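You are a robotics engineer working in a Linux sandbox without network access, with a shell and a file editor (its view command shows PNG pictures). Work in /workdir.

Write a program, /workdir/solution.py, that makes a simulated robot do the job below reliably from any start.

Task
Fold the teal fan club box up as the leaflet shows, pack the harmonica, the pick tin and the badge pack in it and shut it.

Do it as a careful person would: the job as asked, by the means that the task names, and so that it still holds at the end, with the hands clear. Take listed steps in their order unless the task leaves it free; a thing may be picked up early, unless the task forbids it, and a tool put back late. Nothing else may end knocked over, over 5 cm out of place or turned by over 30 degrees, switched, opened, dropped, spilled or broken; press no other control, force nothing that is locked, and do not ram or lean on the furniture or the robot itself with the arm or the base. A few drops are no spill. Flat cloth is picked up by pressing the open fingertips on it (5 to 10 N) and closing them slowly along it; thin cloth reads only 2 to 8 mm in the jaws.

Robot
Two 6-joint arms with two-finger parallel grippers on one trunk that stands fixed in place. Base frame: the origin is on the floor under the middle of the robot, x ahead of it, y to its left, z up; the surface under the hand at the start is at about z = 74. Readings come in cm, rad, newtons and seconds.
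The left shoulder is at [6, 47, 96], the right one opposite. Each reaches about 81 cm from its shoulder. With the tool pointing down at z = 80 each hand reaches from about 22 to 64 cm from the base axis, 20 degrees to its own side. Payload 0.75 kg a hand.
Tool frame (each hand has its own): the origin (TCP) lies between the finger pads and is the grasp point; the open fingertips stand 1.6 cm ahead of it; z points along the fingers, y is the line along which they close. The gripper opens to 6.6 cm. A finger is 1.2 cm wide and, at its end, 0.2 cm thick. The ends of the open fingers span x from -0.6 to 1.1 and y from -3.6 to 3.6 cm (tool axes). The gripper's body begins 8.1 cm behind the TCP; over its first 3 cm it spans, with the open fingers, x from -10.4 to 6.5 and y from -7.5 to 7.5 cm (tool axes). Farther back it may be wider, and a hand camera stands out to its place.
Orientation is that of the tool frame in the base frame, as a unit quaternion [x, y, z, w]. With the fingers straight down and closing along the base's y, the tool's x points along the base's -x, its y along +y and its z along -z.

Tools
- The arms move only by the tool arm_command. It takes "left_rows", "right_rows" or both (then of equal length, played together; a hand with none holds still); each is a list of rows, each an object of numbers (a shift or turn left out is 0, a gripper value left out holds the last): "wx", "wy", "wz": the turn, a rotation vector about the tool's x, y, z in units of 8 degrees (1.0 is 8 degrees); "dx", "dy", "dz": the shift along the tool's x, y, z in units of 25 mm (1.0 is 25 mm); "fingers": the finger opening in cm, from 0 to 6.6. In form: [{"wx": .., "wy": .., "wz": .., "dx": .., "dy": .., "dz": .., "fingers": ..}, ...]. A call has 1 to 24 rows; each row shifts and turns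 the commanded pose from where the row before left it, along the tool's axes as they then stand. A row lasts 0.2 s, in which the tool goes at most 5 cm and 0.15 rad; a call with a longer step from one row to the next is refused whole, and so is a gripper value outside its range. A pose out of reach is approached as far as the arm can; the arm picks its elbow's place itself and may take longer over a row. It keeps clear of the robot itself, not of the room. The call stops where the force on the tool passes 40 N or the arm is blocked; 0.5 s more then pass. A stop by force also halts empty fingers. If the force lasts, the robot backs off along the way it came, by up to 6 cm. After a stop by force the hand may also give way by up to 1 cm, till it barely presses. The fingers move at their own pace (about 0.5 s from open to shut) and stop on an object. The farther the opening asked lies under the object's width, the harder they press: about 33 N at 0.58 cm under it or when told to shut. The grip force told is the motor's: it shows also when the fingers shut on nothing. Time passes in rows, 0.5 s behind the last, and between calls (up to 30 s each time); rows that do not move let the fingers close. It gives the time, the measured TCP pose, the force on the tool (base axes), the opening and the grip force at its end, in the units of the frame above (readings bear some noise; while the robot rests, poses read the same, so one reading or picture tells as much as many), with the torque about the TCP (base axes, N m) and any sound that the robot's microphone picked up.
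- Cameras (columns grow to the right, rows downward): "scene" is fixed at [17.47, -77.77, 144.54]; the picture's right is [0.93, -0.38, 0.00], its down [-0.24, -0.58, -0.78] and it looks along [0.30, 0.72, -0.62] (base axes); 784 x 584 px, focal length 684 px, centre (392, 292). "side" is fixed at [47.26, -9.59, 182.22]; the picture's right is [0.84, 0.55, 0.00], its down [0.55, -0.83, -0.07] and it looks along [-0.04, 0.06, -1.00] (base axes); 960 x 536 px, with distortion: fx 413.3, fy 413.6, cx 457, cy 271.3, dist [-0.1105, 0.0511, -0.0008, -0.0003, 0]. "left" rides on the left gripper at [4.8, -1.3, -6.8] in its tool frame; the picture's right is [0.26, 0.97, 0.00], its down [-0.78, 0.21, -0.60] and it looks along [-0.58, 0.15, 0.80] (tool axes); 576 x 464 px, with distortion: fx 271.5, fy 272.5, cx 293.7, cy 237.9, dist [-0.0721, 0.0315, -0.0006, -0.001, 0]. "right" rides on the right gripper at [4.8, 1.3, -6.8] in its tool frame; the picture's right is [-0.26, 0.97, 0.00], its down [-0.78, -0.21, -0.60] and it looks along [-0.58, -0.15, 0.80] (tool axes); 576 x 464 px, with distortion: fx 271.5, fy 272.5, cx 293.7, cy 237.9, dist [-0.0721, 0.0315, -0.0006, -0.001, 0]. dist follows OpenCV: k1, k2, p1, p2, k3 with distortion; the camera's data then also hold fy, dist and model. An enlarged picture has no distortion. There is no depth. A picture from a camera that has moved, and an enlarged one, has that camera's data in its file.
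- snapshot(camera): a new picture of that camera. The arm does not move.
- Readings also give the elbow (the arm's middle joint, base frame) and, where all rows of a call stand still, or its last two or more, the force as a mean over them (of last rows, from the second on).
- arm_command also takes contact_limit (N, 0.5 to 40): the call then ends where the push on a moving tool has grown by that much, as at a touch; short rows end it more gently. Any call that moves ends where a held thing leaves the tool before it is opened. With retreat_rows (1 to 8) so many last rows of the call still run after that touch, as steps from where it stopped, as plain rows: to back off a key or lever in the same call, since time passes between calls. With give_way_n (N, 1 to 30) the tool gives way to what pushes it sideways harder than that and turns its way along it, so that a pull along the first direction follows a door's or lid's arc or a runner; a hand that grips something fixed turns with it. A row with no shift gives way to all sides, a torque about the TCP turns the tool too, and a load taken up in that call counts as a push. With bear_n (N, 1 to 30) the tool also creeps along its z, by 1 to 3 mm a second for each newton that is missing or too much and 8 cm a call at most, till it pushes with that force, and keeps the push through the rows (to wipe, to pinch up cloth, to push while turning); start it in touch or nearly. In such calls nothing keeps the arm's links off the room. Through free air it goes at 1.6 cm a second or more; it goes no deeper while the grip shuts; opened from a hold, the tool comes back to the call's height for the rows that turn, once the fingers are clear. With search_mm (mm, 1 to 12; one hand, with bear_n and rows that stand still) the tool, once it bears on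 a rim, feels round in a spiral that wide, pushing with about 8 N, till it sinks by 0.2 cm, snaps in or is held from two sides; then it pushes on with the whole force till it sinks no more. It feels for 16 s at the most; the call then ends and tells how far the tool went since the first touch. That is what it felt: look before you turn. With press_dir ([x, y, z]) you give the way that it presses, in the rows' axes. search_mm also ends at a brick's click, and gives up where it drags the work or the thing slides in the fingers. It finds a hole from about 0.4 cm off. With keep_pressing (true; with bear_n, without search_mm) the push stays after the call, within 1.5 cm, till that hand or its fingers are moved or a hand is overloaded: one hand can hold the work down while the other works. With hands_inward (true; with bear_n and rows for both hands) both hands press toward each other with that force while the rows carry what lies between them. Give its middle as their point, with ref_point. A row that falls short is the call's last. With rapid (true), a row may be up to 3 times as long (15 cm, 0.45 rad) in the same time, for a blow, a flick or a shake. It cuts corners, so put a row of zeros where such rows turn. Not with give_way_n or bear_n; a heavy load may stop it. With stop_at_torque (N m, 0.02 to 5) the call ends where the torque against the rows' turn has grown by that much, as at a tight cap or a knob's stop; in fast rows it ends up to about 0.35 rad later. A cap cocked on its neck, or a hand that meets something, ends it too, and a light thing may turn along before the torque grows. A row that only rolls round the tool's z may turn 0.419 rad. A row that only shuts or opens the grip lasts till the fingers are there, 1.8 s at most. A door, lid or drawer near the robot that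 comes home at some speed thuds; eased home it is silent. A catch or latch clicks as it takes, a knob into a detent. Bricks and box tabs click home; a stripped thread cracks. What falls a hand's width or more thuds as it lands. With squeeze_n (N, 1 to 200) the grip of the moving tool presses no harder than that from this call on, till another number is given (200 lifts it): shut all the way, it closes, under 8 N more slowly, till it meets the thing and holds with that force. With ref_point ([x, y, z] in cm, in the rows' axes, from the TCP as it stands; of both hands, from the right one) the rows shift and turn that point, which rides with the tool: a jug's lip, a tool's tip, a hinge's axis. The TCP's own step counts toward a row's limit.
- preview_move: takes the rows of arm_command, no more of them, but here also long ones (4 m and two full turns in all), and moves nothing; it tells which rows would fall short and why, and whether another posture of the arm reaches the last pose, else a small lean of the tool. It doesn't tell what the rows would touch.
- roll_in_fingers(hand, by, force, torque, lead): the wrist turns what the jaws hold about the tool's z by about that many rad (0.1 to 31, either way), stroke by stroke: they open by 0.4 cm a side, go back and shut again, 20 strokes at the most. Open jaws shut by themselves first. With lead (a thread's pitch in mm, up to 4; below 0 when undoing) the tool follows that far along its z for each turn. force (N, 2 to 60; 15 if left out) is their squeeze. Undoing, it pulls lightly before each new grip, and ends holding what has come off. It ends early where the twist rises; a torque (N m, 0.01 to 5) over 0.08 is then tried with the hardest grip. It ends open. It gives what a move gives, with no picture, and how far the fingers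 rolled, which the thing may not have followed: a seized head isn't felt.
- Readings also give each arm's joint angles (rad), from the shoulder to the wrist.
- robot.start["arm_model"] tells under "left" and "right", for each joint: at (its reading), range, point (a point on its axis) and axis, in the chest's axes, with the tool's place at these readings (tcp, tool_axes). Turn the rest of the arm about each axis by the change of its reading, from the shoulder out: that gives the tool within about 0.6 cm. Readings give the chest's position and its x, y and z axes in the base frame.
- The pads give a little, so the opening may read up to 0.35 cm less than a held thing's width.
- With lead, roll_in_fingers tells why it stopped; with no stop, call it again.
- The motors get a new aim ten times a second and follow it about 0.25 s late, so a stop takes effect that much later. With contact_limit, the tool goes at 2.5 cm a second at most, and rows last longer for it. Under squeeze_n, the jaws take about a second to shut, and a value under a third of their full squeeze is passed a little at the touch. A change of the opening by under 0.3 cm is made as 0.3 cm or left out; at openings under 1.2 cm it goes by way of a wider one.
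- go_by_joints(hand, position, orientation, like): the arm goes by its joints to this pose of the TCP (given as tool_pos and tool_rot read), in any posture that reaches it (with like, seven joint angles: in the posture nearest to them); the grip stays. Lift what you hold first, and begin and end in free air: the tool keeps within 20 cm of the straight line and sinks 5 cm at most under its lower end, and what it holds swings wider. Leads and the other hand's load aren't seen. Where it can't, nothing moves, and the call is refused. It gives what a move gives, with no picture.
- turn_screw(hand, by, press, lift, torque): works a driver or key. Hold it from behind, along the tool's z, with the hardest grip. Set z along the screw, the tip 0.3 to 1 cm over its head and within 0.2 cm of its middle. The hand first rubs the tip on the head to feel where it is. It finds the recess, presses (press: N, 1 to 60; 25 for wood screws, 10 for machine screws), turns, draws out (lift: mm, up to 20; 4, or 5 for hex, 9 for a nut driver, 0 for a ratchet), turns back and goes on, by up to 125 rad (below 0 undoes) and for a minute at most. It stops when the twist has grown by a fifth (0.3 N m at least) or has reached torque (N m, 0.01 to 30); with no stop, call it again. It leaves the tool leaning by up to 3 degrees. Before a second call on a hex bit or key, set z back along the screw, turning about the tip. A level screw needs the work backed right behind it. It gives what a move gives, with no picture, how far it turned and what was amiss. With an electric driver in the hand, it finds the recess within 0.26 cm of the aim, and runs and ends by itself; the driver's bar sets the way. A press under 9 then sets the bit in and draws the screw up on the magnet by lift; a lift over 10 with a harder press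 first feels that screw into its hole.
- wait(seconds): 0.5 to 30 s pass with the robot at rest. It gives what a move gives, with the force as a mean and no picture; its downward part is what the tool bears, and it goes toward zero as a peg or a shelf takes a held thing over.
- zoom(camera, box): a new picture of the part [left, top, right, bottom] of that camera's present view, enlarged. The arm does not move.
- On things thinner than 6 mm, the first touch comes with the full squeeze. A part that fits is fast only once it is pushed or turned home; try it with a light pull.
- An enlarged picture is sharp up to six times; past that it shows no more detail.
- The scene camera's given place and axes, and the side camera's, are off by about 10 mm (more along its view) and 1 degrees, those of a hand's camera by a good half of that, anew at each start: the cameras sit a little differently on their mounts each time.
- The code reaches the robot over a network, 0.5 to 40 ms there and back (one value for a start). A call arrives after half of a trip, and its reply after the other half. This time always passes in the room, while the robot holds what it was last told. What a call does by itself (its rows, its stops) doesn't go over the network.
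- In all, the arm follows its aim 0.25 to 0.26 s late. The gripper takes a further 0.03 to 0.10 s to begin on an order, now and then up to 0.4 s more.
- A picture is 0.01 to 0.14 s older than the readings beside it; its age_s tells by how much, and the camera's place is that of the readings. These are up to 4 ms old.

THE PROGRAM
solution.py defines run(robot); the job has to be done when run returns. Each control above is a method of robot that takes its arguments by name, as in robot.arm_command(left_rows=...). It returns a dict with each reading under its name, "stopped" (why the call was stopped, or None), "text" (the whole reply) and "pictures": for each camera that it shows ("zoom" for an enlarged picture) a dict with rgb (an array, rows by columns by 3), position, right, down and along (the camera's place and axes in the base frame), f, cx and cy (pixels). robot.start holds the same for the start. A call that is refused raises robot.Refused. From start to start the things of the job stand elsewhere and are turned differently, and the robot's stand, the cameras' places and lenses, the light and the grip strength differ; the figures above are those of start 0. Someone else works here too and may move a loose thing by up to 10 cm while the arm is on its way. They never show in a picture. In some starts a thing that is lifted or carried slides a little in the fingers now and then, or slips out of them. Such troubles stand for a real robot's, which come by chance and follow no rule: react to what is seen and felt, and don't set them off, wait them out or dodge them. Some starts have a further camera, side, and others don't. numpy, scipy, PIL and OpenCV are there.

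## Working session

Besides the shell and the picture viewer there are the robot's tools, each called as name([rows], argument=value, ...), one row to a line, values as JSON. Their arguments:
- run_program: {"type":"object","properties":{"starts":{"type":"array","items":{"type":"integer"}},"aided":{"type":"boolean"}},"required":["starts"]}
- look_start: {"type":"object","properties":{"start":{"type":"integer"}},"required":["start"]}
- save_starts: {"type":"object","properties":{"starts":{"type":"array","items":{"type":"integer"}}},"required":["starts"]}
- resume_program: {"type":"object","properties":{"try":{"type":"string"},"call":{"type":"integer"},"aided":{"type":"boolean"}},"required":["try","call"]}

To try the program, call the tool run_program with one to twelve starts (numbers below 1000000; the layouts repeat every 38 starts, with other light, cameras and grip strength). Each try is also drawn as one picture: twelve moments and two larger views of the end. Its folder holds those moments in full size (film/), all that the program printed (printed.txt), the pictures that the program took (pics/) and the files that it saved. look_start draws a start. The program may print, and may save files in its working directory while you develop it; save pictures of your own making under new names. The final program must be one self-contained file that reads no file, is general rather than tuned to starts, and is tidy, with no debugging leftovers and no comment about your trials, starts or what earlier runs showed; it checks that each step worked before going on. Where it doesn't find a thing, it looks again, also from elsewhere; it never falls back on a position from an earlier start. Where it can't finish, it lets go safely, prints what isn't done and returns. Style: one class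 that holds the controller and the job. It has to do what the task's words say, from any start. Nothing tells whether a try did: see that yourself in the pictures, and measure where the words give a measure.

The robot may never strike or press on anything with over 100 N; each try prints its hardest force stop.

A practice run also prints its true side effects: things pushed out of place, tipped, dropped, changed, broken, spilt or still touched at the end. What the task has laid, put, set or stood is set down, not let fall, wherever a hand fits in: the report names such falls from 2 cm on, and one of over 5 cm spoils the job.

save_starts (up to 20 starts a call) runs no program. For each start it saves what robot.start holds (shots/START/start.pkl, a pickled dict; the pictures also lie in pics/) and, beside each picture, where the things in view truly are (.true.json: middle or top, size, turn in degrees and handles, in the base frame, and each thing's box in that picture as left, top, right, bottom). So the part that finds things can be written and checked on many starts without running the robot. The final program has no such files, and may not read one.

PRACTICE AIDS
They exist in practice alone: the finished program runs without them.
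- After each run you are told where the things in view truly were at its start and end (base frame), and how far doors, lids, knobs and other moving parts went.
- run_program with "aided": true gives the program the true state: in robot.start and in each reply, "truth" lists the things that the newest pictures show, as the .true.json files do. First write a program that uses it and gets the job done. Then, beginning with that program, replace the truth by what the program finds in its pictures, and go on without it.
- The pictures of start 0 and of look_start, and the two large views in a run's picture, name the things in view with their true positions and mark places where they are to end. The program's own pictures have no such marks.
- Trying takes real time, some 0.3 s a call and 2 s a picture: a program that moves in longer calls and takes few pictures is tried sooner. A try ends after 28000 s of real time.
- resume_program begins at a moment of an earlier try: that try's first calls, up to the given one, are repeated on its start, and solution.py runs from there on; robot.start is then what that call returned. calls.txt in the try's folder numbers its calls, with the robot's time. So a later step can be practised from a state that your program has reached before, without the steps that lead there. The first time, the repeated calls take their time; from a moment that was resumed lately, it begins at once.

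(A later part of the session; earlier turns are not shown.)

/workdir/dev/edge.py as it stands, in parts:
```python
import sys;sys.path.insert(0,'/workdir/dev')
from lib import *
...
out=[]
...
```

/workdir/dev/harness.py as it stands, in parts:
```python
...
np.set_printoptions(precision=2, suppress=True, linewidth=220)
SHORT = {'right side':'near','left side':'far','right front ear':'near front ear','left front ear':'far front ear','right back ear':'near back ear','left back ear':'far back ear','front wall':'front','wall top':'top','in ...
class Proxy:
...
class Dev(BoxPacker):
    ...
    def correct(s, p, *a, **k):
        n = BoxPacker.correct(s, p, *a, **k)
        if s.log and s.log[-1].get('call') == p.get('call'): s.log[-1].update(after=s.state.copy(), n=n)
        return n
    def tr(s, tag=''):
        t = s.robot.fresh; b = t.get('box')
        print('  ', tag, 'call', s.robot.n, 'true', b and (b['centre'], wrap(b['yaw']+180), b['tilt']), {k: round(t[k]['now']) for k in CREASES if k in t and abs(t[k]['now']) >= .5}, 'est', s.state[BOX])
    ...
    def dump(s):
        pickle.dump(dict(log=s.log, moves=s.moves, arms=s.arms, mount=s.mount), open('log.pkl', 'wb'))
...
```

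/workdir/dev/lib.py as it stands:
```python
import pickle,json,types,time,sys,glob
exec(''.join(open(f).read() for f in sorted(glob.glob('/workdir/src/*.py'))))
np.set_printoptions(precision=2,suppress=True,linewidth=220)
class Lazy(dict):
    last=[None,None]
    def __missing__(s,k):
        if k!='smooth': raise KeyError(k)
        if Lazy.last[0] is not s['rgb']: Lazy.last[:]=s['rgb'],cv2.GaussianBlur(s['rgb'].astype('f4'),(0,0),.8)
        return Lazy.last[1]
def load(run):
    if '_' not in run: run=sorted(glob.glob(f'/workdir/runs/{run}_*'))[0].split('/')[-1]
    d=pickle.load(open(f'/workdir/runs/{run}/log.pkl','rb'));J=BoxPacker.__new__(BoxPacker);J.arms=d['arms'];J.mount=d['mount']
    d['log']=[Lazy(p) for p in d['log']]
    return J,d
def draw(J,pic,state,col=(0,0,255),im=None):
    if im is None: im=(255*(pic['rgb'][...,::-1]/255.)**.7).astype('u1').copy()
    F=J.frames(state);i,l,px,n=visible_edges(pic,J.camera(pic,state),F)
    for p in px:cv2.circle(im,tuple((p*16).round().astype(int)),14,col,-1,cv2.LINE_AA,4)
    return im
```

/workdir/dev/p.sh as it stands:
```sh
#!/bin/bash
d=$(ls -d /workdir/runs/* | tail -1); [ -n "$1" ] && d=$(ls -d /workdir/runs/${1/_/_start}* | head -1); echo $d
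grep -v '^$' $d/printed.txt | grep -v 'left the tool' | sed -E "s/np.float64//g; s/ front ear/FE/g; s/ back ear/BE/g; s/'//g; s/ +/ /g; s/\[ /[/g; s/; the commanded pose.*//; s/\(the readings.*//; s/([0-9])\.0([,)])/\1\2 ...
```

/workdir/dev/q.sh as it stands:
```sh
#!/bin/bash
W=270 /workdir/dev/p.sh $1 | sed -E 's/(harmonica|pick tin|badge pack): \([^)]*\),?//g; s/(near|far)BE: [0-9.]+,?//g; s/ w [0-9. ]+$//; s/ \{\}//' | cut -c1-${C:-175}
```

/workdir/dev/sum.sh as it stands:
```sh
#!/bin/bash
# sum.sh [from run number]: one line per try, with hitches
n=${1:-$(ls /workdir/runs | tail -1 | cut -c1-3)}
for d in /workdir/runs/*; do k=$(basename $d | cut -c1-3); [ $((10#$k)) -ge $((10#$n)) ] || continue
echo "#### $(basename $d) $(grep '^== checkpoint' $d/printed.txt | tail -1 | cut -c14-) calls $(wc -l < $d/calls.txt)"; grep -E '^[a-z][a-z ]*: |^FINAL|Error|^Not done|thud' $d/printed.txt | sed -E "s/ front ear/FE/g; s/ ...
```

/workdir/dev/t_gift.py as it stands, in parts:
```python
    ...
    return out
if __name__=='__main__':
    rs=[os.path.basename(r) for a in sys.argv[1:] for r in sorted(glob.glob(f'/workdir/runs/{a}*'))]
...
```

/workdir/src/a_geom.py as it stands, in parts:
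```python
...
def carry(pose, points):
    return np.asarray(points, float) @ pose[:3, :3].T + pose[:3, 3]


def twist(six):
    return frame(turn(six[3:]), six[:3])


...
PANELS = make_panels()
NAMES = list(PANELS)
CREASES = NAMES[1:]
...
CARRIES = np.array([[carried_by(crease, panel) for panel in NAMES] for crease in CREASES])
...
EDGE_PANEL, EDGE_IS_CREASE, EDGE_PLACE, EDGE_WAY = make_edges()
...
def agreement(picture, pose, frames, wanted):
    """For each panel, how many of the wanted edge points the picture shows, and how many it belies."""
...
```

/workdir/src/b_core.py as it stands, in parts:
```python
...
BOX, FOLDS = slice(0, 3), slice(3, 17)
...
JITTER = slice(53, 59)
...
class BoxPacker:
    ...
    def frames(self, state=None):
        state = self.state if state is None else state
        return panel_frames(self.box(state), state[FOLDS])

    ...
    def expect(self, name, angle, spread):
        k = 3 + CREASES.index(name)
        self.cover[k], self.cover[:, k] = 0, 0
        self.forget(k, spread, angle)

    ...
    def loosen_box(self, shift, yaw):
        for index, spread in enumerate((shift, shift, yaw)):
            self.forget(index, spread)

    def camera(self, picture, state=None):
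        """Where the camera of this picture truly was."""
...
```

```bash
cd /workdir && dev/sum.sh 077; dev/q.sh 077_60 | head -120
```

```text
#### 077_start102  s16 call 871 t 1512.2 calls 876
FINAL {front: 89, top: 91, inner: 88, back: 87, lid: 91, flap: 88, near: 90, nearFE: 90, nearBE: 89, near wing: 90, far: 90, farFE: 90, farBE: 89, far wing: 91}
#### 077_start164  s16 call 900 t 1553.4 calls 905
fold up the sides: the box is not as expected
fold the flap: the box is not as expected
FINAL {front: 89, top: 92, inner: 88, back: 87, lid: 91, flap: 88, near: 90, nearFE: 90, nearBE: 89, near wing: 92, far: 90, farFE: 90, farBE: 89, far wing: 93}
#### 077_start58  s16 call 935 t 1608.1 calls 940
FINAL {front: 89, top: 89, inner: 90, back: 87, lid: 90, flap: 89, near: 89, nearFE: 90, nearBE: 89, near wing: 90, far: 89, farFE: 90, farBE: 89, far wing: 92}
#### 077_start59  s16 call 857 t 1457.9 calls 862
FINAL {front: 89, top: 91, inner: 88, back: 87, lid: 92, flap: 88, near: 90, nearFE: 90, nearBE: 89, near wing: 94, far: 90, farFE: 90, farBE: 89, far wing: 90}
#### 077_start60  s4 call 282 t 471.9 calls 774
fold in theBEs: the nearBE does not stay folded in
fold in theBEs: the nearBE does not stay folded in
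fold in theBEs: the right hand was stopped
fold in theBEs: the nearBE does not stay folded in
fold in theBEs: the nearBE does not stay folded in
Not done
#### 077_start61  s16 call 868 t 1452.1 calls 873
FINAL {front: 89, top: 89, inner: 90, back: 87, lid: 91, flap: 88, near: 89, nearFE: 90, nearBE: 89, near wing: 92, far: 89, farFE: 90, farBE: 89, far wing: 92}
#### 077_start62  s16 call 847 t 1480.4 calls 852
FINAL {front: 89, top: 89, inner: 90, back: 88, lid: 92, flap: 88, near: 89, nearFE: 90, nearBE: 90, near wing: 89, far: 89, farFE: 90, farBE: 90, far wing: 90}
#### 077_start63  s16 call 820 t 1388.1 calls 825
pack the pick tin: the left hand was stopped
FINAL {front: 89, top: 91, inner: 88, back: 87, lid: 91, flap: 88, near: 90, nearFE: 90, nearBE: 89, near wing: 89, far: 90, farFE: 90, farBE: 89, far wing: 95}
#### 077_start64  s16 call 824 t 1423.0 calls 829
FINAL {front: 89, top: 89, inner: 90, back: 87, lid: 91, flap: 88, near: 89, nearFE: 90, nearBE: 89, near wing: 92, far: 89, farFE: 90, farBE: 89, far wing: 89}
#### 077_start65  s16 call 830 t 1443.4 calls 835
FINAL {front: 89, top: 90, inner: 89, back: 87, lid: 91, flap: 88, near: 89, nearFE: 90, nearBE: 89, near wing: 91, far: 89, farFE: 90, farBE: 89, far wing: 93}
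#### 077_start94  s16 call 836 t 1432.1 calls 841
FINAL {front: 89, top: 91, inner: 88, back: 87, lid: 90, flap: 89, near: 90, nearFE: 90, nearBE: 89, near wing: 91, far: 90, farFE: 90, farBE: 89, far wing: 93}
#### 077_start96  s16 call 931 t 1562.3 calls 936
FINAL {front: 89, top: 91, inner: 88, back: 87, lid: 92, flap: 88, near: 90, nearFE: 90, nearBE: 89, near wing: 90, far: 90, farFE: 90, farBE: 89, far wing: 90}
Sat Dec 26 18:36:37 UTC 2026
/workdir/runs/077_start60
## 0 see the blank
 edge 21.5 18 (30.9,-23.3,2,0) aim [-0.59 6.93 7.3 ] is [-0.52 6.9 7.23] F [-2 -3 2.]
== checkpoint s1 call 18 t 26.6
## 1 fold up the sides
 slide 20 (30.9,-23.3,2,0) aim [0.01 -3.99 7 ] is [-0.01 -3.98 7.24] F [1 1 3.]
 slide 28 (34.1,-22,1,0) aim [2.46 -3.03 7.01] is [2.64 -2.94 6.84] F [0 -0 -5.]
 creep [33.9 -22.34] [0.65 1.7 ] 60 115.16988932782414 61 (33.9,-21.2,3,0) {far: 65.8} aim [10.07 1.7 -0 ] is [9.76 1.78 0.05] F [-7 -4 13.]
 seen far 67 (33,-21.3,4,0) aim [5.72 0.22 11 ] is [5.56 0.33 10.94] F [6 4 -1.]
 est [32.8 -21.7 3.8]
 seen far 93 (32.3,-21.3,5,0) {far: 85.3,farFE: -6.6,farBE: -6.6} aim [4.9 -0.1 11 ] is [4.85 -0.2 10.87] F [5 4 -2.]
 est [32.1 -21.8 4.7] {farFE: (0,1),farBE: (0,1)}
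 STOPPED call 124 stopped in row 1 (right hand): the force on the tool passed its limit at 40 N 
 creep [39.74 -21.6 ] [-1.94 -0.06] 29 None 131 (40.5,-21,75.7,1,11) {front: 1.6,back: 3.1,near: 10.7} aim [-12.91 -0.56 -0.16] is [-12.45 -0.27 0.09] F [7 5 5.]
 seen near 137 (40.8,-21.1,0,0) {back: -0,near: 20.2} aim [-9.88 0.15 10 ] is [-9.87 0.29 10.11] F [2 2 -2.]
 est [36.1 -21.8 0.3] {near: (93,1),farFE: (-1,1),farBE: (0,1)}
 STOPPED call 158 stopped in row 1 (right hand): the force on the tool passed its limit at 40 N 
 seen near 164 (41.9,-21,-1,0) aim [-4.66 -0.68 11 ] is [-4.6 -1.01 10.81] F [-2 -1 -3.]
 est [36.8 -21.2 -1 ] {near: (95,0),farFE: (0,1),farBE: (0,1)}
== checkpoint s2 call 164 t 266.0
## 2 see the box with the left hand
== checkpoint s3 call 209 t 342.6
## 3 crease the inner wall
 creep [41.64 -21.23] [1.75 2.57] 57 110.0 276 (43.2,-18.7,-2,0) {front: -1.8,top: 1.9,inner: 53.2} aim [1.99 19.03 -0.18] is [2.17 18.66 0.04] F [-7 -9 17.]
 seen inner 282 (43.2,-19.8,-2,0) {top: 4.0} aim [0.2 11.04 10.99] is [0.34 10.93 10.79] F [9 9 -2.]
 est [43 -20.1 -1.8] {top: (0,0),near: (94,1),nearFE: (3,1),farBE: (0,1)}
== checkpoint s4 call 282 t 471.9
## 4 fold in theBEs
 ear 319 (43.2,-20,-2,0) {front: -0.1} aim [-1.98 -2.96 11 ] is [-2.02 -3.31 10.84] F [-6 -3 0.]
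 est [43.1 -20.4 -1.6] {top: (0,0),inner: (56,1),near: (94,3),nearFE: (4,1),nearBE: (55,20),farBE: (-2,1)}
 ear 334 (43.9,-19.7,0,0) aim [-2.04 -2.99 11 ] is [-2.15 -3.35 10.83] F [-6 -2 1.]
 est [43.7 -20.2 -0.1] {top: (0,0),inner: (57,1),near: (98,3),nearFE: (3,1),nearBE: (55,20)}
 ear 351 (44,-19.8,0,0) aim [-2 -2.99 11 ] is [-2.02 -3.15 10.73] F [-7 -2 -0.]
 est [43.9 -20.2 -0.1] {top: (0,0),inner: (57,1),near: (101,3),nearBE: (55,20)}
fold in theBEs: the nearBE does not stay folded in
 hitch 351 (44,-19.8,0,0) aim [-2 -2.99 11 ] is [-2.02 -3.15 10.73] F [-7 -2 -0.]
 est [43.5 -19.5 0.7] {top: (0,0),inner: (56,1),near: (101,3),nearFE: (3,1),nearBE: (55,18)}
 ear 417 (43.8,-19.4,1,0) aim [-2 -2.98 11 ] is [-2.08 -3.13 10.88] F [-7 -2 0.]
 est [43.7 -19.8 0.8] {top: (0,0),inner: (56,1),near: (102,3),nearFE: (3,1),nearBE: (55,20)}
 ear 432 (43.9,-19.4,1,0) aim [-2 -2.98 11 ] is [-2.06 -3.02 11.04] F [-6 -3 0.]
 est [43.9 -19.8 0.8] {top: (0,0),inner: (56,1),near: (103,3),nearBE: (55,20)}
 ear 449 (44,-19.5,1,0) aim [-2 -2.98 11 ] is [-2.21 -2.98 10.92] F [-6 -3 -1.]
 est [43.9 -19.8 0.9] {top: (0,0),inner: (56,1),near: (103,3),nearBE: (55,20)}
fold in theBEs: the nearBE does not stay folded in
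 hitch 449 (44,-19.5,1,0) aim [-2 -2.98 11 ] is [-2.21 -2.98 10.92] F [-6 -3 -1.]
 est [43.5 -19.2 1.5] {top: (0,0),inner: (56,1),near: (102,3),nearBE: (55,18)}
 ear 520 (43.9,-19.2,2,0) aim [-2 -2.95 11 ] is [-2.06 -2.97 10.77] F [-5 -3 1.]
 est [43.8 -19.5 1.6] {top: (0,0),inner: (56,1),near: (102,3),nearBE: (55,20)}
 STOPPED call 526 stopped in row 5 (right hand): the force on the tool passed its limit at 42 N 
fold in theBEs: the right hand was stopped
 hitch 528 (44.5,-18.9,3,0) aim [-2.04 -12.77 0.41] is [-1.97 -12.79 0.44] F [5 -1 2.]
 est [43.8 -18.5 3.6] {top: (0,0),inner: (56,1),near: (103,1),nearBE: (55,18)}
 ear 613 (44.2,-18.5,3,0) {inner: 51.2} aim [-1.99 -2.97 11 ] is [-1.88 -3.27 10.74] F [-7 -2 -0.]
 est [44.1 -18.8 3.5] {top: (0,0),inner: (56,1),near: (102,3),nearBE: (55,20)}
 ear 628 (44.3,-18.6,4,0) aim [-2 -2.98 11 ] is [-2.08 -3 10.56] F [-7 -2 -0.]
 est [44.2 -18.9 3.7] {top: (0,0),inner: (56,1),near: (102,3),nearBE: (55,20)}
 ear 643 (44.4,-18.6,4,0) aim [-2.02 -2.97 11 ] is [-2.33 -3.03 10.64] F [-7 -2 -1.]
 est [44.3 -18.8 3.9] {top: (0,0),inner: (56,1),near: (102,3),nearBE: (55,20)}
fold in theBEs: the nearBE does not stay folded in
 hitch 643 (44.4,-18.6,4,0) aim [-2.02 -2.97 11 ] is [-2.33 -3.03 10.64] F [-7 -2 -1.]
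 est [43.9 -18.3 4.4] {top: (0,0),inner: (55,1),near: (102,3),nearBE: (55,18)}
 ear 732 (44.3,-18.4,4,0) aim [-2.01 -2.95 11 ] is [-1.95 -3.03 10.73] F [-8 -2 0.]
 est [44.2 -18.7 4.2] {top: (0,0),inner: (55,1),near: (102,3),nearBE: (55,20)}
 ear 749 (44.4,-18.5,4,0) aim [-2.01 -2.97 11 ] is [-2 -3.02 10.72] F [-6 -2 -1.]
 est [44.2 -18.7 4.2] {top: (0,0),inner: (55,1),near: (102,3),nearBE: (55,20)}
 ear 766 (44.4,-18.5,4,0) aim [-2 -2.99 11 ] is [-1.85 -3.12 10.82] F [-6 -3 -0.]
 est [44.3 -18.7 4.3] {top: (0,0),inner: (55,1),near: (102,3),nearBE: (55,20)}
fold in theBEs: the nearBE does not stay folded in
 hitch 766 (44.4,-18.5,4,0) aim [-2 -2.99 11 ] is [-1.85 -3.12 10.82] F [-6 -3 -0.]
Not done
```

```bash
cd /workdir && nproc && cat > /tmp/t.py <<'E'
import sys;sys.path.insert(0,'/workdir/dev')
from lib import *
from multiprocessing import Pool
def one(r):
    J,d=load(r[5:]);out=[];tr={}
    for p in d['log']:
        tr.update(p['truth'])
        if 'after' not in p: continue
        J.state=p['after'];sp=np.sqrt(np.diag(p['cover'])[FOLDS])
        known=(~CARRIES[(sp>5)&(abs(p['after']-p['state'])[FOLDS]<1e-9)].any(0))[EDGE_PANEL]
        sh,be=agreement(p,J.camera(p)@twist(J.state[JITTER]),J.frames(),known)
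        ts=J.state.copy()
        for k in CREASES:
            if k in tr: ts[3+CREASES.index(k)]=tr[k]['now']
        F,T=J.frames(),J.frames(ts)
        b=p['truth'].get('box');be_=np.hypot(*(J.state[:2]-b['centre'][:2])) if b else np.nan
        for k,n in enumerate(NAMES):
            c=np.c_[PANELS[n][3],np.zeros(len(PANELS[n][3]))]
            err=np.linalg.norm(carry(F[k],c)-carry(T[k],c),axis=1).max()
            out.append((r[5:],p['call'],p['camera'],n,sh[k],be[k],err,be_,p['n'],(ts-J.state)[2+k] if k else 0))
    return out
if __name__=='__main__':
    R=sorted(glob.glob('runs/07[67]_*'))
    with Pool(4) as P: o=sum(P.map(one,R),[])
    pickle.dump(o,open('/tmp/bent.pkl','wb'))
E
time python3 /tmp/t.py; cat > /tmp/u.py <<'E'
import pickle,collections,numpy as np
o=pickle.load(open('/tmp/bent.pkl','rb'))
print(len(o)//15,'pictures')
C=collections.defaultdict(list)
for r,c,cam,n,sh,be,err,berr,ok,da in o:
    if be>5+sh and ok: C[r].append(f"{c}{cam[0]} {n} {sh:.0f}/{be:.0f} e{err:.1f} b{berr:.1f}")
for r in C: print(r,len(C[r]),' | '.join(C[r][:14]))
E
python3 /tmp/u.py | sed -E 's/ front ear/FE/g; s/ back ear/BE/g'
```

```text
2
2166 pictures
076_start126 28 56r far wing 1/14 e0.1 b3.8 | 58r near 0/21 e0.0 b3.4 | 60r near 0/12 e0.0 b4.8 | 77r far 0/16 e5.1 b0.7 | 77r farFE 1/16 e5.0 b0.7 | 137r far 0/16 e5.3 b0.6 | 137r farFE 1/15 e5.1 b0.6 | 144r near 0/18 e0.0 b0.8 | 144r farFE 3/16 e5.0 b0.8 | 146r far 0/32 e5.2 b0.9 | 146r farFE 0/18 e5.0 b0.9 | 161r far wing 0/12 e0.1 b1.0 | 197r far wing 0/17 e0.1 b1.8 | 219r near 0/22 e0.1 b2.2
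076_start127 21 82r near 0/20 e0.0 b3.1 | 148r farFE 5/12 e0.5 b0.5 | 150r farFE 2/17 e0.5 b0.4 | 160r farFE 1/18 e0.5 b0.5 | 222r nearFE 1/18 e0.7 b0.6 | 308r far 0/14 e0.0 b0.4 | 316r nearFE 7/15 e0.6 b0.3 | 340r farFE 3/15 e0.1 b0.4 | 374l back 0/10 e0.0 b0.3 | 436r nearFE 2/10 e0.8 b0.4 | 438r nearFE 1/11 e0.7 b0.4 | 462r nearBE 0/9 e0.0 b0.3 | 462r farBE 0/8 e0.0 b0.3 | 580r far 25/42 e0.1 b0.4
076_start128 15 128r farFE 0/19 e0.5 b0.8 | 143r farFE 0/19 e0.5 b0.9 | 204r nearFE 0/18 e1.0 b0.7 | 206r nearFE 6/16 e0.9 b0.8 | 219r nearFE 6/13 e0.9 b0.8 | 281r nearFE 4/19 e1.0 b0.3 | 293r nearFE 5/16 e1.0 b0.4 | 318r farFE 2/18 e0.1 b0.3 | 351r nearFE 4/14 e0.9 b0.2 | 354r near 0/15 e0.5 b0.2 | 360l nearFE 10/18 e0.9 b0.3 | 567r far 23/47 e0.1 b0.3 | 761s front 0/7 e0.2 b0.2 | 838l front 4/14 e0.0 b0.1
076_start129 16 218r nearFE 0/19 e0.1 b0.2 | 241r nearFE 5/11 e0.3 b0.2 | 243r far 0/7 e0.0 b0.6 | 255r far 0/8 e0.0 b0.5 | 332r far 0/9 e0.1 b0.6 | 344r far 0/9 e0.1 b0.7 | 388r nearFE 1/17 e0.5 b0.2 | 399r nearFE 5/14 e0.4 b0.2 | 407l inner 0/26 e0.2 b0.4 | 634r far 26/38 e0.1 b0.3 | 776r flap 0/11 e0.0 b0.1 | 860l front 1/15 e0.0 b0.2 | 860l top 2/13 e0.0 b0.2 | 860l near 13/20 e0.1 b0.2
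076_start20 12 86r far 0/7 e0.0 b0.9 | 190l nearFE 4/16 e0.5 b1.1 | 290r nearFE 9/15 e0.6 b1.1 | 317r farFE 3/15 e0.1 b0.6 | 335r nearFE 0/14 e0.3 b0.5 | 427r far 0/9 e0.1 b0.9 | 429r far 0/7 e0.1 b0.9 | 455l near 1/14 e0.2 b0.6 | 573r far 23/46 e0.0 b0.4 | 712r flap 0/12 e0.1 b0.3 | 842l front 3/16 e0.1 b0.5 | 842l top 4/15 e0.1 b0.5
076_start21 19 112r nearFE 4/15 e0.2 b0.2 | 152r far wing 0/12 e0.3 b1.2 | 232r nearFE 0/15 e0.1 b0.2 | 244l nearFE 1/10 e0.2 b0.2 | 315r nearFE 0/20 e0.1 b0.3 | 327r nearFE 4/14 e0.3 b0.2 | 338r nearFE 0/15 e0.2 b0.4 | 351r farFE 2/15 e0.1 b0.3 | 370r nearFE 4/14 e0.1 b0.2 | 380r nearFE 4/15 e0.3 b0.2 | 390l near 21/29 e0.4 b0.6 | 651r flap 1/8 e0.2 b0.2 | 657r front 0/6 e0.0 b0.1 | 657r farFE 0/6 e0.2 b0.1
076_start22 11 180r nearFE 5/14 e0.5 b0.2 | 251r nearFE 4/20 e0.2 b0.3 | 271r nearFE 9/15 e0.5 b0.3 | 302r nearFE 0/22 e0.3 b0.2 | 310r far 0/8 e0.0 b0.5 | 318l nearFE 5/16 e0.6 b0.2 | 410l near 0/14 e0.1 b0.1 | 519r far 26/38 e0.1 b0.2 | 674r flap 0/7 e0.0 b0.1 | 796l front 4/15 e0.0 b0.1 | 796l top 2/15 e0.1 b0.1
076_start23 5 163r nearFE 2/17 e0.8 b0.5 | 225r near 11/23 e0.1 b0.5 | 260r farFE 4/15 e0.1 b0.2 | 360r near 0/55 e0.1 b0.5 | 554r back 0/6 e0.0 b2.5
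076_start24 8 160r nearFE 4/15 e0.5 b0.6 | 164l nearFE 4/13 e0.5 b0.6 | 237r near 22/37 e0.0 b0.7 | 269r nearFE 5/18 e0.1 b0.2 | 289l nearFE 4/18 e0.1 b0.7 | 518r far 21/37 e0.0 b0.5 | 784l front 5/13 e0.1 b0.6 | 784l top 3/13 e0.1 b0.6
076_start25 10 10r farFE 0/6 e0.0 b0.1 | 108r farFE 2/18 e0.1 b0.5 | 171r nearFE 5/14 e0.5 b0.4 | 314r nearBE 5/23 e0.1 b0.5 | 327r farFE 3/16 e0.0 b0.5 | 345r nearFE 0/22 e0.1 b0.5 | 396r far wing 0/8 e0.2 b0.4 | 431r far 0/7 e0.1 b0.8 | 433r far 0/7 e0.1 b0.8 | 946r far wing 0/22 e0.5 b0.9
076_start26 14 129r farFE 2/14 e1.0 b0.4 | 131r farFE 0/19 e1.0 b0.4 | 141r farFE 0/19 e1.0 b0.4 | 175r farFE 4/10 e1.0 b0.3 | 201r farFE 2/10 e0.9 b0.3 | 282r nearFE 3/20 e0.1 b0.9 | 297r nearFE 7/16 e0.4 b0.9 | 310r nearFE 4/14 e0.3 b0.8 | 341r nearFE 0/23 e0.2 b0.6 | 421r far 0/6 e0.1 b1.4 | 671s flap 0/8 e0.5 b36.9 | 684s flap 0/8 e0.5 b36.9 | 696s flap 0/8 e0.5 b36.9 | 708s flap 0/8 e0.5 b36.9
076_start27 19 190l near 14/38 e0.1 b0.4 | 242r nearFE 10/18 e0.2 b0.9 | 250r nearFE 7/14 e0.4 b0.4 | 264r nearBE 5/20 e0.1 b0.3 | 277r farFE 4/15 e0.1 b0.3 | 294r nearFE 0/22 e0.3 b0.5 | 312l back 0/10 e0.0 b0.7 | 312l near 15/46 e0.2 b0.7 | 342r nearBE 0/8 e0.1 b0.4 | 347l flap 0/8 e0.1 b0.2 | 399r nearBE 0/8 e0.1 b0.3 | 399r farBE 0/9 e0.2 b0.3 | 408l far wing 1/7 e0.1 b0.2 | 724s floor 1/14 e0.0 b0.4
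077_start102 14 107r farFE 7/13 e0.0 b0.7 | 169r nearFE 0/15 e0.1 b0.9 | 178r nearFE 3/12 e0.1 b1.0 | 186l inner 1/18 e0.0 b2.3 | 262r nearFE 0/18 e0.0 b0.7 | 271r nearFE 2/15 e0.1 b1.0 | 285r nearFE 0/22 e0.1 b1.0 | 299r farFE 3/15 e0.1 b0.6 | 316r nearFE 1/16 e0.1 b0.7 | 327r nearFE 4/12 e0.2 b0.9 | 336l back 2/8 e0.0 b0.9 | 749l near wing 0/6 e0.2 b1.1 | 786s near 12/23 e0.1 b0.6 | 820l front 6/18 e0.1 b0.7
077_start164 21 91r farFE 3/14 e0.8 b0.8 | 93r farFE 0/19 e0.8 b0.8 | 105r farFE 0/19 e0.8 b0.7 | 123r inner 0/12 e0.0 b5.7 | 123r near wing 0/6 e0.1 b5.7 | 170r farFE 0/7 e0.6 b0.8 | 195r nearFE 5/14 e0.5 b0.9 | 195r farFE 0/7 e0.5 b0.9 | 203l near 15/38 e0.1 b0.9 | 282r nearBE 6/12 e0.5 b0.9 | 296r farFE 3/16 e0.0 b0.8 | 314r nearFE 0/22 e0.0 b0.8 | 328r far wing 0/9 e0.1 b0.8 | 336l nearFE 6/20 e0.1 b0.8
077_start58 9 184r nearFE 2/11 e0.3 b0.5 | 196r nearFE 5/12 e0.4 b0.7 | 294r nearFE 2/23 e0.2 b1.0 | 350r nearFE 0/19 e0.4 b0.7 | 376l inner 7/17 e0.8 b0.8 | 391l inner 2/22 e1.2 b0.8 | 403l inner 0/21 e1.2 b0.6 | 431r far 0/6 e0.2 b1.1 | 883l front 5/12 e0.1 b0.6
077_start59 11 87r nearFE 4/15 e0.4 b0.0 | 303r nearFE 0/19 e0.5 b0.2 | 315r far 0/12 e0.0 b0.4 | 384r far 0/11 e0.0 b0.3 | 386r far 0/12 e0.0 b0.3 | 408r nearBE 0/10 e0.1 b0.2 | 408r farBE 0/10 e0.1 b0.2 | 533r far 22/48 e0.0 b0.3 | 737l back 0/7 e0.2 b0.3 | 857r far 0/6 e0.0 b0.3 | 857r far wing 0/17 e0.5 b0.3
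077_start60 166 93r farFE 4/13 e0.7 b0.5 | 95r farFE 0/19 e0.7 b0.5 | 108r farFE 0/19 e0.7 b0.5 | 137r inner 2/8 e0.2 b4.7 | 137r nearFE 3/14 e5.8 b4.7 | 164r nearFE 2/16 e5.9 b5.1 | 164r far 0/18 e0.1 b5.1 | 166r far 0/9 e0.1 b4.5 | 175r front 0/10 e0.0 b0.5 | 175r near 0/31 e6.1 b0.5 | 184r front 0/10 e0.0 b0.6 | 184r near 1/32 e6.1 b0.6 | 194r front 0/10 e0.0 b0.6 | 194r near 0/32 e6.0 b0.6
077_start61 13 131r farFE 5/13 e0.6 b0.3 | 133r farFE 0/20 e0.6 b0.4 | 146r farFE 0/19 e0.6 b0.3 | 182r farFE 0/6 e0.6 b0.3 | 206r nearFE 5/14 e0.5 b0.4 | 303r farFE 1/16 e0.1 b0.5 | 320r nearFE 0/16 e0.8 b0.6 | 330r nearFE 2/15 e0.8 b0.6 | 340l near 23/40 e0.0 b0.4 | 702r near wing 0/11 e0.1 b0.4 | 815l front 3/14 e0.1 b0.5 | 815l top 3/14 e0.1 b0.5 | 815l far 3/25 e0.1 b0.5
077_start62 11 167r nearFE 0/17 e0.9 b0.5 | 175l nearFE 9/16 e1.0 b0.4 | 227r nearFE 5/19 e1.0 b0.4 | 237r nearFE 6/15 e0.9 b0.3 | 263r farFE 6/14 e0.1 b0.4 | 293r nearFE 6/14 e1.0 b0.3 | 302l back 0/9 e0.0 b0.4 | 302l near 22/37 e0.0 b0.4 | 302l nearFE 4/12 e1.0 b0.4 | 795l front 4/14 e0.1 b0.3 | 795l far 0/26 e0.1 b0.3
077_start63 15 12r near 0/6 e0.0 b0.1 | 20r near 0/8 e0.0 b0.4 | 86r farFE 4/13 e0.8 b0.4 | 88r farFE 1/18 e0.8 b0.4 | 100r farFE 0/18 e0.8 b0.3 | 167l inner 1/11 e0.1 b1.5 | 217r nearFE 1/12 e0.1 b0.5 | 225r nearFE 3/14 e0.2 b0.7 | 236r nearFE 0/15 e0.2 b0.5 | 250r farFE 2/14 e0.1 b0.4 | 278r nearFE 4/13 e0.2 b0.6 | 288l top 1/16 e0.0 b0.5 | 476r far 23/34 e0.1 b0.1 | 771l front 5/12 e0.1 b0.3
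077_start64 13 169r nearFE 0/18 e0.9 b0.5 | 171r nearFE 6/13 e0.9 b0.6 | 232r nearFE 6/16 e0.9 b0.7 | 243r nearFE 6/14 e0.9 b0.6 | 267r farFE 7/15 e0.1 b0.6 | 295r nearFE 5/11 e1.0 b0.7 | 304l back 0/10 e0.0 b0.7 | 495r far 22/31 e0.1 b0.7 | 516r far 22/36 e0.1 b0.6 | 662r flap 0/13 e0.0 b0.6 | 774l front 5/17 e0.0 b0.6 | 774l top 6/16 e0.1 b0.6 | 824r far wing 0/18 e0.5 b1.2
077_start65 14 104r farFE 4/13 e0.7 b0.5 | 106r farFE 0/19 e0.7 b0.5 | 115r farFE 0/19 e0.7 b0.5 | 182l near 13/44 e0.0 b0.4 | 232r nearFE 0/24 e0.0 b0.5 | 241r nearFE 0/24 e0.1 b0.6 | 254r nearFE 0/23 e0.1 b0.5 | 267r farFE 2/16 e0.1 b0.4 | 285r nearFE 0/23 e0.1 b0.3 | 295r nearFE 1/23 e0.2 b0.4 | 303l back 0/10 e0.0 b0.4 | 303l near 24/37 e0.1 b0.4 | 708l nearBE 0/9 e0.4 b0.3 | 708l farBE 0/9 e0.2 b0.3
077_start94 9 112r farFE 5/14 e0.0 b0.3 | 234r nearFE 1/14 e0.1 b0.6 | 260r nearFE 0/13 e0.2 b0.6 | 274r farFE 2/16 e0.0 b0.4 | 292r nearFE 3/14 e0.0 b0.4 | 515r far 23/43 e0.1 b0.4 | 706l back 0/6 e0.1 b0.4 | 745s far 0/10 e0.1 b0.4 | 780s far 3/12 e0.2 b0.4
077_start96 10 299l inner 0/10 e0.4 b1.3 | 309r nearFE 0/14 e0.3 b0.7 | 322r farFE 5/14 e0.0 b0.8 | 339r nearFE 0/15 e0.3 b0.8 | 428r far 0/8 e0.0 b1.2 | 461l near 1/7 e0.2 b0.8 | 580r far 25/36 e0.0 b0.6 | 806l back 0/10 e0.0 b0.6 | 806l farBE 0/9 e0.2 b0.6 | 879s floor 10/18 e0.0 b0.6
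real	0m13.982s
user	0m23.604s
sys	0m2.326s
```

```bash
cd /workdir && cat > /tmp/u.py <<'E'
import pickle,collections,numpy as np
o=pickle.load(open('/tmp/bent.pkl','rb'))
C=collections.defaultdict(list)
for r,c,cam,n,sh,be,err,berr,ok,da in o:
    if n=='floor' and (berr>1.6 or not ok): C[r].append(f"{c}{cam[0]} {berr:.1f}{'' if ok else '!'}")
for r in C: print(r,len(C[r]),' | '.join(C[r][:16]))
E
python3 /tmp/u.py; cat > /tmp/t.py <<'E'
import sys;sys.path.insert(0,'/workdir/dev')
from lib import *
for r in sorted(glob.glob('runs/077_*')):
    J,d=load(r[5:]);txt=open(r+'/printed.txt').read()
    for m in re.finditer(r'creep \[(.*?)\] \[(.*?)\] (\d+) (\S+) (\d+)',txt):
        c=int(m[5]);cr=np.array(m[2].split(),float);p=[p for p in d['log'] if p['call']==c][0]
        k=[i for i,q in enumerate(d['log']) if q is p][0];nx=d['log'][k+1]
        prev=d['log'][k-1];off=prev['after'][:2]-prev['truth']['box']['centre'][:2] if 'box' in prev['truth'] else np.zeros(2)
        tb=nx['truth'].get('box',p['truth']['box']);T=np.array(tb['centre'][:2])+off
        J.state=p['state'].copy();J.cover=p['cover'].copy();e0=T-J.state[:2]
        dn=[n for i,n in enumerate(CREASES) if nx['cover'][3+i,3+i]>100][0]
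        J.loosen_box(1.2,3);J.expect(dn,float(m[3]),14)
        ok=J.correct(p,False)
        print(r[14:],c,dn,m[3],m[4][:4],'moved',e0,'creep',cr,'scene',ok,np.array(p['truth']['box']['centre'][:2])+off-J.state[:2],'hand',T-nx.get('after',nx['state'])[:2])
E
python3 /tmp/t.py
```

```text
076_start126 14 56r 3.8 | 58r 3.4 | 60r 4.8 | 62r 4.8! | 79r 2.3 | 99r 2.3 | 119r 2.2 | 165r 2.1 | 183r 2.3 | 197r 1.8 | 199r 1.8 | 219r 2.2 | 914l 1.1! | 954l 1.1!
076_start127 2 82r 3.1 | 84r 2.1
076_start128 2 760l 0.2! | 799l 0.2!
076_start129 2 68r 2.0 | 70r 2.1
076_start20 2 759l 0.3! | 801l 0.5!
076_start21 1 867l 0.4!
076_start22 4 502r 3.2 | 504r 3.2 | 718l 0.2! | 757l 0.1!
076_start23 3 221r 2.8 | 554r 2.5 | 839l 0.4!
076_start24 1 745l 0.6!
076_start25 3 793l 0.3! | 833l 0.4! | 871l 0.4!
076_start26 16 63r 2.7 | 65r 2.7! | 660r 29.2! | 661s 29.2! | 671s 36.9 | 673r 36.9! | 674s 36.9! | 684s 36.9 | 686r 36.9! | 687s 36.9! | 696s 36.9 | 698r 36.9! | 699s 36.9! | 708s 36.9 | 710r 36.9! | 711s 36.9!
076_start27 2 788l 0.2! | 824l 0.3!
077_start102 2 186l 2.3 | 785l 0.6!
077_start164 5 123r 5.7 | 125r 5.7! | 521r 2.6! | 774l 1.1! | 813l 0.9!
077_start58 1 846l 0.5!
077_start59 2 769l 0.2! | 805l 0.2!
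077_start60 19 137r 4.7 | 139r 4.6 | 164r 5.1 | 166r 4.5 | 295r 4.6 | 306r 0.5! | 363s 3.5 | 393r 4.4 | 461s 3.3! | 473r 0.4! | 492r 4.5 | 541s 3.3 | 574r 4.4 | 586r 4.4 | 655s 3.3 | 667r 0.4!
077_start61 1 778l 0.5!
077_start62 1 760l 0.4!
077_start63 2 662l 1.8 | 738l 0.3!
077_start64 1 733l 0.5!
077_start65 2 743l 0.1! | 777l 0.2!
077_start94 2 744l 0.4! | 779l 0.4!
077_start96 2 842l 0.6! | 878l 0.6!
102 61 far 62 119. moved [0.2 0.6] creep [1.95 1.98] scene True [ 0.09 -0.13] hand [ 0.04 -0.02]
102 137 near 58 112. moved [-0.5  0.1] creep [-2.18  0.29] scene True [-0.12 -0.24] hand [-0.03 -0.16]
102 230 inner 52 101. moved [0.3 0.6] creep [1.64 1.94] scene True [ 0.09 -0.16] hand [0.01 0.15]
102 254 inner 57 110. moved [0.6 0.8] creep [1.09 1.59] scene True [ 0.11 -0.27] hand [ 0.07 -0.06]
102 521 flap 64 121. moved [ 0.7 -1.9] creep [ 0.68 -3.54] scene True [-0.16 -0.49] hand [-0.05 -0.04]
102 574 far wing 65 123. moved [0.7 0.3] creep [2.82 1.01] scene True [-0.14 -1.24] hand [-0.09 -0.05]
102 646 near wing 65 123. moved [-1.3  0.1] creep [-2.94 -0.01] scene True [-0.27 -1.25] hand [0.01 0.12]
164 61 far 65 123. moved [-2.8  3.3] creep [-1.14  4.01] scene True [-0.03  0.26] hand [-0.01  0.05]
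164 117 near 9 None moved [0.4 0.1] creep [-2.8   0.13] scene True [0.1  0.17] hand [ 4.98 -0.04]
164 164 near 65 123. moved [-1.1  0.3] creep [-2.37  0.51] scene True [-0.08  0.1 ] hand [ 0.02 -0.07]
164 245 inner 57 110. moved [1.  2.4] creep [1.62 2.51] scene True [0.12 0.31] hand [-0.03  0.09]
164 515 flap 29 None moved [0.5 1. ] creep [ 0.28 -2.04] scene True [ 0.07 -0.12] hand [0.3  2.43]
164 571 flap 64 121. moved [0.2 0.3] creep [ 0.42 -1.56] scene True [0.04 0.03] hand [0.13 0.04]
164 607 far wing 64 122. moved [-0.1  0.3] creep [2.63 0.78] scene True [-0.07 -0.59] hand [-0.2   0.09]
164 680 near wing 65 123. moved [-1.9  0.4] creep [-2.89  0.4 ] scene True [-0.32 -1.04] hand [0.02 0.09]
58 59 near 65 123. moved [-0.8 -0.2] creep [-1.74 -0.45] scene True [-0.03  0.11] hand [-0.04  0.03]
58 129 far 65 123. moved [1.7 0.6] creep [2.76 1.5 ] scene True [0.08 0.01] hand [0.02 0.09]
58 228 inner 9 None moved [-0.2  0.2] creep [0.93 0.43] scene True [0.06 0.12] hand [0.09 0.06]
58 266 inner 48 95.0 moved [0.5 0.9] creep [1.14 1.8 ] scene True [0.01 0.1 ] hand [-0.06 -0.01]
58 286 inner 57 110. moved [0.4 0.5] creep [1.13 0.76] scene True [-0.03  0.06] hand [0.06 0.01]
58 554 flap 64 121. moved [ 0.3 -2.7] creep [ 0.32 -4.03] scene True [-0.15 -0.43] hand [-0.14  0.02]
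58 611 far wing 65 123. moved [1.3 0.2] creep [3.22 1.04] scene True [-0.22 -1.1 ] hand [-0.03 -0.  ]
58 671 near wing 0 None moved [0.5 0. ] creep [-0.3  -0.05] scene True [-0.4  -1.15] hand [-0.14  0.19]
58 710 near wing 65 123. moved [-1.5  0.2] creep [-2.69  0.33] scene True [-0.45 -1.15] hand [0.04 0.03]
59 56 near 65 123. moved [-1.3  0.5] creep [-3.18  0.18] scene True [0.04 0.09] hand [0.05 0.05]
59 111 far 0 None moved [0.1 0. ] creep [-0.09  0.04] scene True [0.09 0.44] hand [0.06 0.09]
59 146 far 59 113. moved [1.  0.6] creep [1.82 1.27] scene True [0.07 0.3 ] hand [-0.03  0.1 ]
59 242 inner 52 101. moved [0.7 0.6] creep [1.3  1.59] scene True [0.5  0.37] hand [ 0.32 -0.09]
59 511 flap 64 121. moved [ 0.1 -2.3] creep [ 0.3  -3.84] scene True [ 0.15 -0.12] hand [ 0.01 -0.18]
59 543 far wing 0 None moved [-0.1  0.1] creep [-0.1   0.09] scene True [0.03 0.07] hand [-0.05  0.07]
59 584 far wing 56 109. moved [ 0.1 -0.2] creep [2.15 0.58] scene True [-0.04  0.06] hand [-0.1   0.01]
59 643 near wing 65 123. moved [-1.4  0.7] creep [-3.05  0.64] scene True [-0.05  0.02] hand [-0.    0.07]
60 61 far 60 115. moved [-1.1  0.7] creep [0.65 1.7 ] scene True [-0.3   0.01] hand [-0.02  0.08]
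60 131 near 29 None moved [0.8 0.1] creep [-1.94 -0.06] scene True [-0.45 -0.56] hand [4.43 0.35]
60 276 inner 57 110. moved [1.3 1.2] creep [1.75 2.57] scene True [0.01 0.27] hand [-0.04  0.12]
61 60 far 59 113. moved [0.5 0.2] creep [2.09 1.65] scene True [ 0.09 -0.18] hand [-0.03  0.01]
61 176 near 65 123. moved [-1.1  0.5] creep [-2.5   0.66] scene True [ 0.04 -0.15] hand [ 0.03 -0.03]
61 260 inner 57 110. moved [0.9 1.9] creep [1.53 2.67] scene True [0.17 0.09] hand [-0.09  0.  ]
61 537 flap 64 121. moved [ 0.2 -2.2] creep [ 0.66 -3.44] scene True [ 0.17 -0.29] hand [ 0.13 -0.07]
61 589 far wing 62 117. moved [-0.6  0.2] creep [1.83 0.89] scene True [-0.41 -1.37] hand [0.   0.04]
61 649 near wing 65 123. moved [-1.2  0.3] creep [-2.74 -0.01] scene True [-0.13 -1.45] hand [0.03 0.05]
62 62 far 64 121. moved [1.5 0.9] creep [2.21 2.26] scene True [ 0.04 -0.04] hand [-0.01  0.03]
62 137 near 65 123. moved [-1.2  0.3] creep [-2.72  0.59] scene True [-0.04 -0.07] hand [0.05 0.01]
62 219 inner 57 110. moved [1.3 2.3] creep [2.16 3.02] scene True [0.18 0.26] hand [0.02 0.05]
62 493 flap 64 121. moved [ 0.6 -2.2] creep [ 0.75 -3.74] scene True [ 0.14 -0.41] hand [ 0.39 -0.02]
62 547 far wing 65 123. moved [2.2 0.6] creep [4.33 1.39] scene True [ 0.03 -0.08] hand [-0.18  0.08]
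62 618 near wing 65 123. moved [-1.5  0.2] creep [-2.75  0.23] scene True [-0.13 -0.07] hand [0.03 0.01]
63 56 far 64 122. moved [0.5 0.7] creep [1.78 1.14] scene True [0.13 0.11] hand [0.02 0.03]
63 129 near 65 123. moved [-1.6  0.3] creep [-3.05  0.48] scene True [-0.15  0.04] hand [ 0.01 -0.04]
63 209 inner 48 None moved [0.1 1.8] creep [1.39 1.84] scene True [0.17 0.06] hand [ 0.03 -0.06]
63 468 flap 64 121. moved [ 0.3 -0.6] creep [ 0.3  -2.69] scene True [-0.09 -0.01] hand [0.09 0.02]
63 506 far wing 64 121. moved [0.1 0.3] creep [2.18 0.8 ] scene True [-0.09  0.06] hand [-0.11 -0.09]
63 567 near wing 65 123. moved [-1.5  0.6] creep [-2.74  0.58] scene True [-0.18  0.1 ] hand [ 0.06 -0.05]
64 62 far 64 121. moved [0.1 1. ] creep [1.6  2.28] scene True [0.2  0.13] hand [-0.01  0.1 ]
64 139 near 65 123. moved [-1.2  0.4] creep [-2.93  0.59] scene True [ 0.01 -0.01] hand [0.02 0.07]
64 224 inner 57 110. moved [0.9 1.8] creep [1.58 2.68] scene True [0.2  0.24] hand [0.02 0.07]
64 487 flap 61 117. moved [ 1.  -0.9] creep [ 0.88 -2.44] scene True [ 0.05 -0.5 ] hand [0.12 0.06]
64 546 far wing 62 118. moved [0.7 0.2] creep [2.59 0.87] scene True [ 0.15 -0.17] hand [-0.04 -0.03]
64 606 near wing 65 123. moved [-1.3  0.2] creep [-2.75  0.18] scene True [-0.09 -0.19] hand [ 0.07 -0.01]
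65 74 far 65 123. moved [0.  0.9] creep [1.74 1.6 ] scene True [-0.05 -0.  ] hand [-0.   -0.03]
65 144 near 65 123. moved [-1.6  0. ] creep [-3.01  0.49] scene True [-0.1  -0.01] hand [-0.06 -0.09]
65 224 inner 52 101. moved [0.6 0.8] creep [1.39 1.67] scene True [0.03 0.18] hand [-0.03  0.  ]
65 498 flap 64 121. moved [ 0.7 -1.5] creep [ 0.54 -3.12] scene True [ 0.06 -0.31] hand [ 0.06 -0.06]
65 546 far wing 63 120. moved [0.8 0.5] creep [2.84 1.17] scene True [ 0.09 -0.05] hand [0.07 0.03]
65 609 near wing 65 123. moved [-1.7  0.4] creep [-3.25  0.5 ] scene True [ 0.1 -0.1] hand [ 0.02 -0.08]
94 67 far 65 123. moved [0.9 1.8] creep [2.1 2.5] scene True [0.02 0.3 ] hand [0.01 0.16]
94 142 near 65 123. moved [-1.5  0.3] creep [-2.51  0.53] scene True [-0.12  0.05] hand [0.01 0.02]
94 226 inner 57 110. moved [1.2 2. ] creep [1.78 2.68] scene True [-0.08  0.37] hand [-0.11  0.12]
94 489 flap 64 121. moved [ 0.5 -2. ] creep [ 0.48 -3.46] scene True [-0.11  0.1 ] hand [ 0.08 -0.  ]
94 542 far wing 65 123. moved [0.1 0.3] creep [2.46 0.67] scene True [-0.11  0.18] hand [-0.11  0.06]
94 605 near wing 65 123. moved [-1.4  0.5] creep [-2.31  0.48] scene True [-0.18  0.14] hand [0.04 0.07]
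96 40 near 0 None moved [0.2 0.1] creep [ 0.02 -0.04] scene True [0.07 0.06] hand [0.06 0.02]
96 76 near 65 123. moved [0.3 0.2] creep [-1.57 -0.45] scene True [0.19 0.06] hand [0.02 0.12]
96 148 far 63 120. moved [0.7 0.7] creep [1.56 1.57] scene True [-0.22 -0.25] hand [ 0.08 -0.03]
96 231 inner 9 None moved [0.3 0.4] creep [0.37 0.52] scene True [-0.3  -0.41] hand [0.16 0.1 ]
96 277 inner 57 110. moved [1.  2.3] creep [1.78 3.54] scene True [-0.32  0.04] hand [-0.02  0.02]
96 554 flap 64 121. moved [ 0.6 -2.1] creep [ 0.75 -3.6 ] scene True [ 0.04 -0.22] hand [-0.13 -0.06]
96 609 far wing 65 123. moved [1.  0.2] creep [2.81 1.11] scene True [ 0.11 -0.03] hand [ 0.01 -0.01]
96 667 near wing 0 None moved [0.2 0.1] creep [0.22 0.09] scene True [ 0.11 -0.14] hand [0.09 0.04]
96 710 near wing 65 123. moved [-2.  -0.1] creep [-3.34 -0.26] scene True [-0.02 -0.14] hand [ 0.03 -0.05]
```

```bash
cd /workdir && W=330 dev/p.sh 077_63 | sed -n '/## 12/,$p' | cut -c1-300 | sed -E 's/ aim .*//' 
```

```text
## 12 pack the harmonica
 harmonica at [35.83 5 73.72 184 ] 646 (34.9,-10.6,-1,0)
 harmonica at [35.8 4.85 73.72 184 ] 648 (34.9,-10.6,-1,0)
 harmonica at [35.82 4.87 73.72 184 ] 651 (34.9,-10.6,-1,0)
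 harmonica lies at [33.08 -13.88 73.74 184.3 ] 673 (34.8,-10.3,-1,0) {harmonica: (33,-13.9,75.2,2,0),badge pack: (34.4,22.3,75.9,4,0)}
 harmonica lies at [33.08 -13.84 73.74 179.11] 675 (34.8,-10.3,-1,0)
== checkpoint s13 call 675 t 1168.1
## 13 pack the pick tin
 pick tin at [35 13.02 74.4 184.72] 681 (34.8,-10.3,-1,0)
 pick tin at [35.01 12.97 74.46 184 ] 683 (34.8,-10.3,-1,0)
 pick tin at [34.96 12.91 74.52 184.72] 686 (34.8,-10.3,-1,0)
pack the pick tin: the left hand was stopped
 hitch 697 (34.8,-10.3,-1,0) {pick tin: (35.7,12.5,75.8,18,0)}
 recovered 708 (34.8,-10.3,-1,0)
 est [35.1 -10.2 -0.8] {flap: (57,1)}
 pick tin at [35.54 12.64 74.33 197.72] 716 (34.8,-10.3,-1,0)
 pick tin at [34.57 9.1 73.9 197.72] 718 (34.8,-10.3,-1,0) {pick tin: (34.2,7.7,75.8,18,0)}
 pick tin at [33.23 4.34 74.09 199.28] 721 (34.8,-10.3,-1,0) {pick tin: (33.4,4.9,75.8,19,0)}
 pick tin at [33.39 5.04 74.58 198.56] 724 (34.8,-10.3,-1,0)
 pick tin at [33.36 4.99 74.65 198.56] 726 (34.8,-10.3,-1,0)
 pick tin lies at [32.41 -8.29 74.55 89.09] 747 (34.8,-10.3,-1,0) {pick tin: (32.1,-8.5,75.2,-91,0)}
== checkpoint s14 call 747 t 1264.3
## 14 pack the badge pack
 badge pack at [34.2 22.52 74.52 4.44] 753 (34.8,-10.3,-1,0)
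 badge pack at [34.19 22.46 74.47 4.44] 755 (34.8,-10.3,-1,0)
 badge pack at [34.23 22.44 74.65 3.72] 759 (34.8,-10.3,-1,0)
 badge pack lies at [38.37 -8.49 74.93 92.9 ] 779 (34.8,-10.3,-1,0) {badge pack: (38.2,-8.6,76.3,87,14)}
== checkpoint s15 call 779 t 1304.4
## 15 shut the lid
 lid seen 783 (34.8,-10.3,-1,0)
 est [35.1 -10.3 -1 ] {lid: (3,1),farBE: (88,1)}
 shut 818 (35,-10.1,-2,0) {back: 87.3,lid: 90.8,flap: 88.5,nearBE: 89.4,farBE: 89.4,pick tin: (32.4,-8.2,75.2,-92,0)}
 shut? True lid 93.1 2.9 out 1.000 820 (35,-10.1,-2,0)
== checkpoint s16 call 820 t 1388.1
 end 825 (35,-10.1,-2,0)
FINAL {front: 89,top: 91,inner: 88,back: 87,lid: 91,flap: 88,near: 90,nearFE: 90,nearBE: 89,near wing: 89,far: 90,farFE: 90,farBE: 89,far wing: 95}
```

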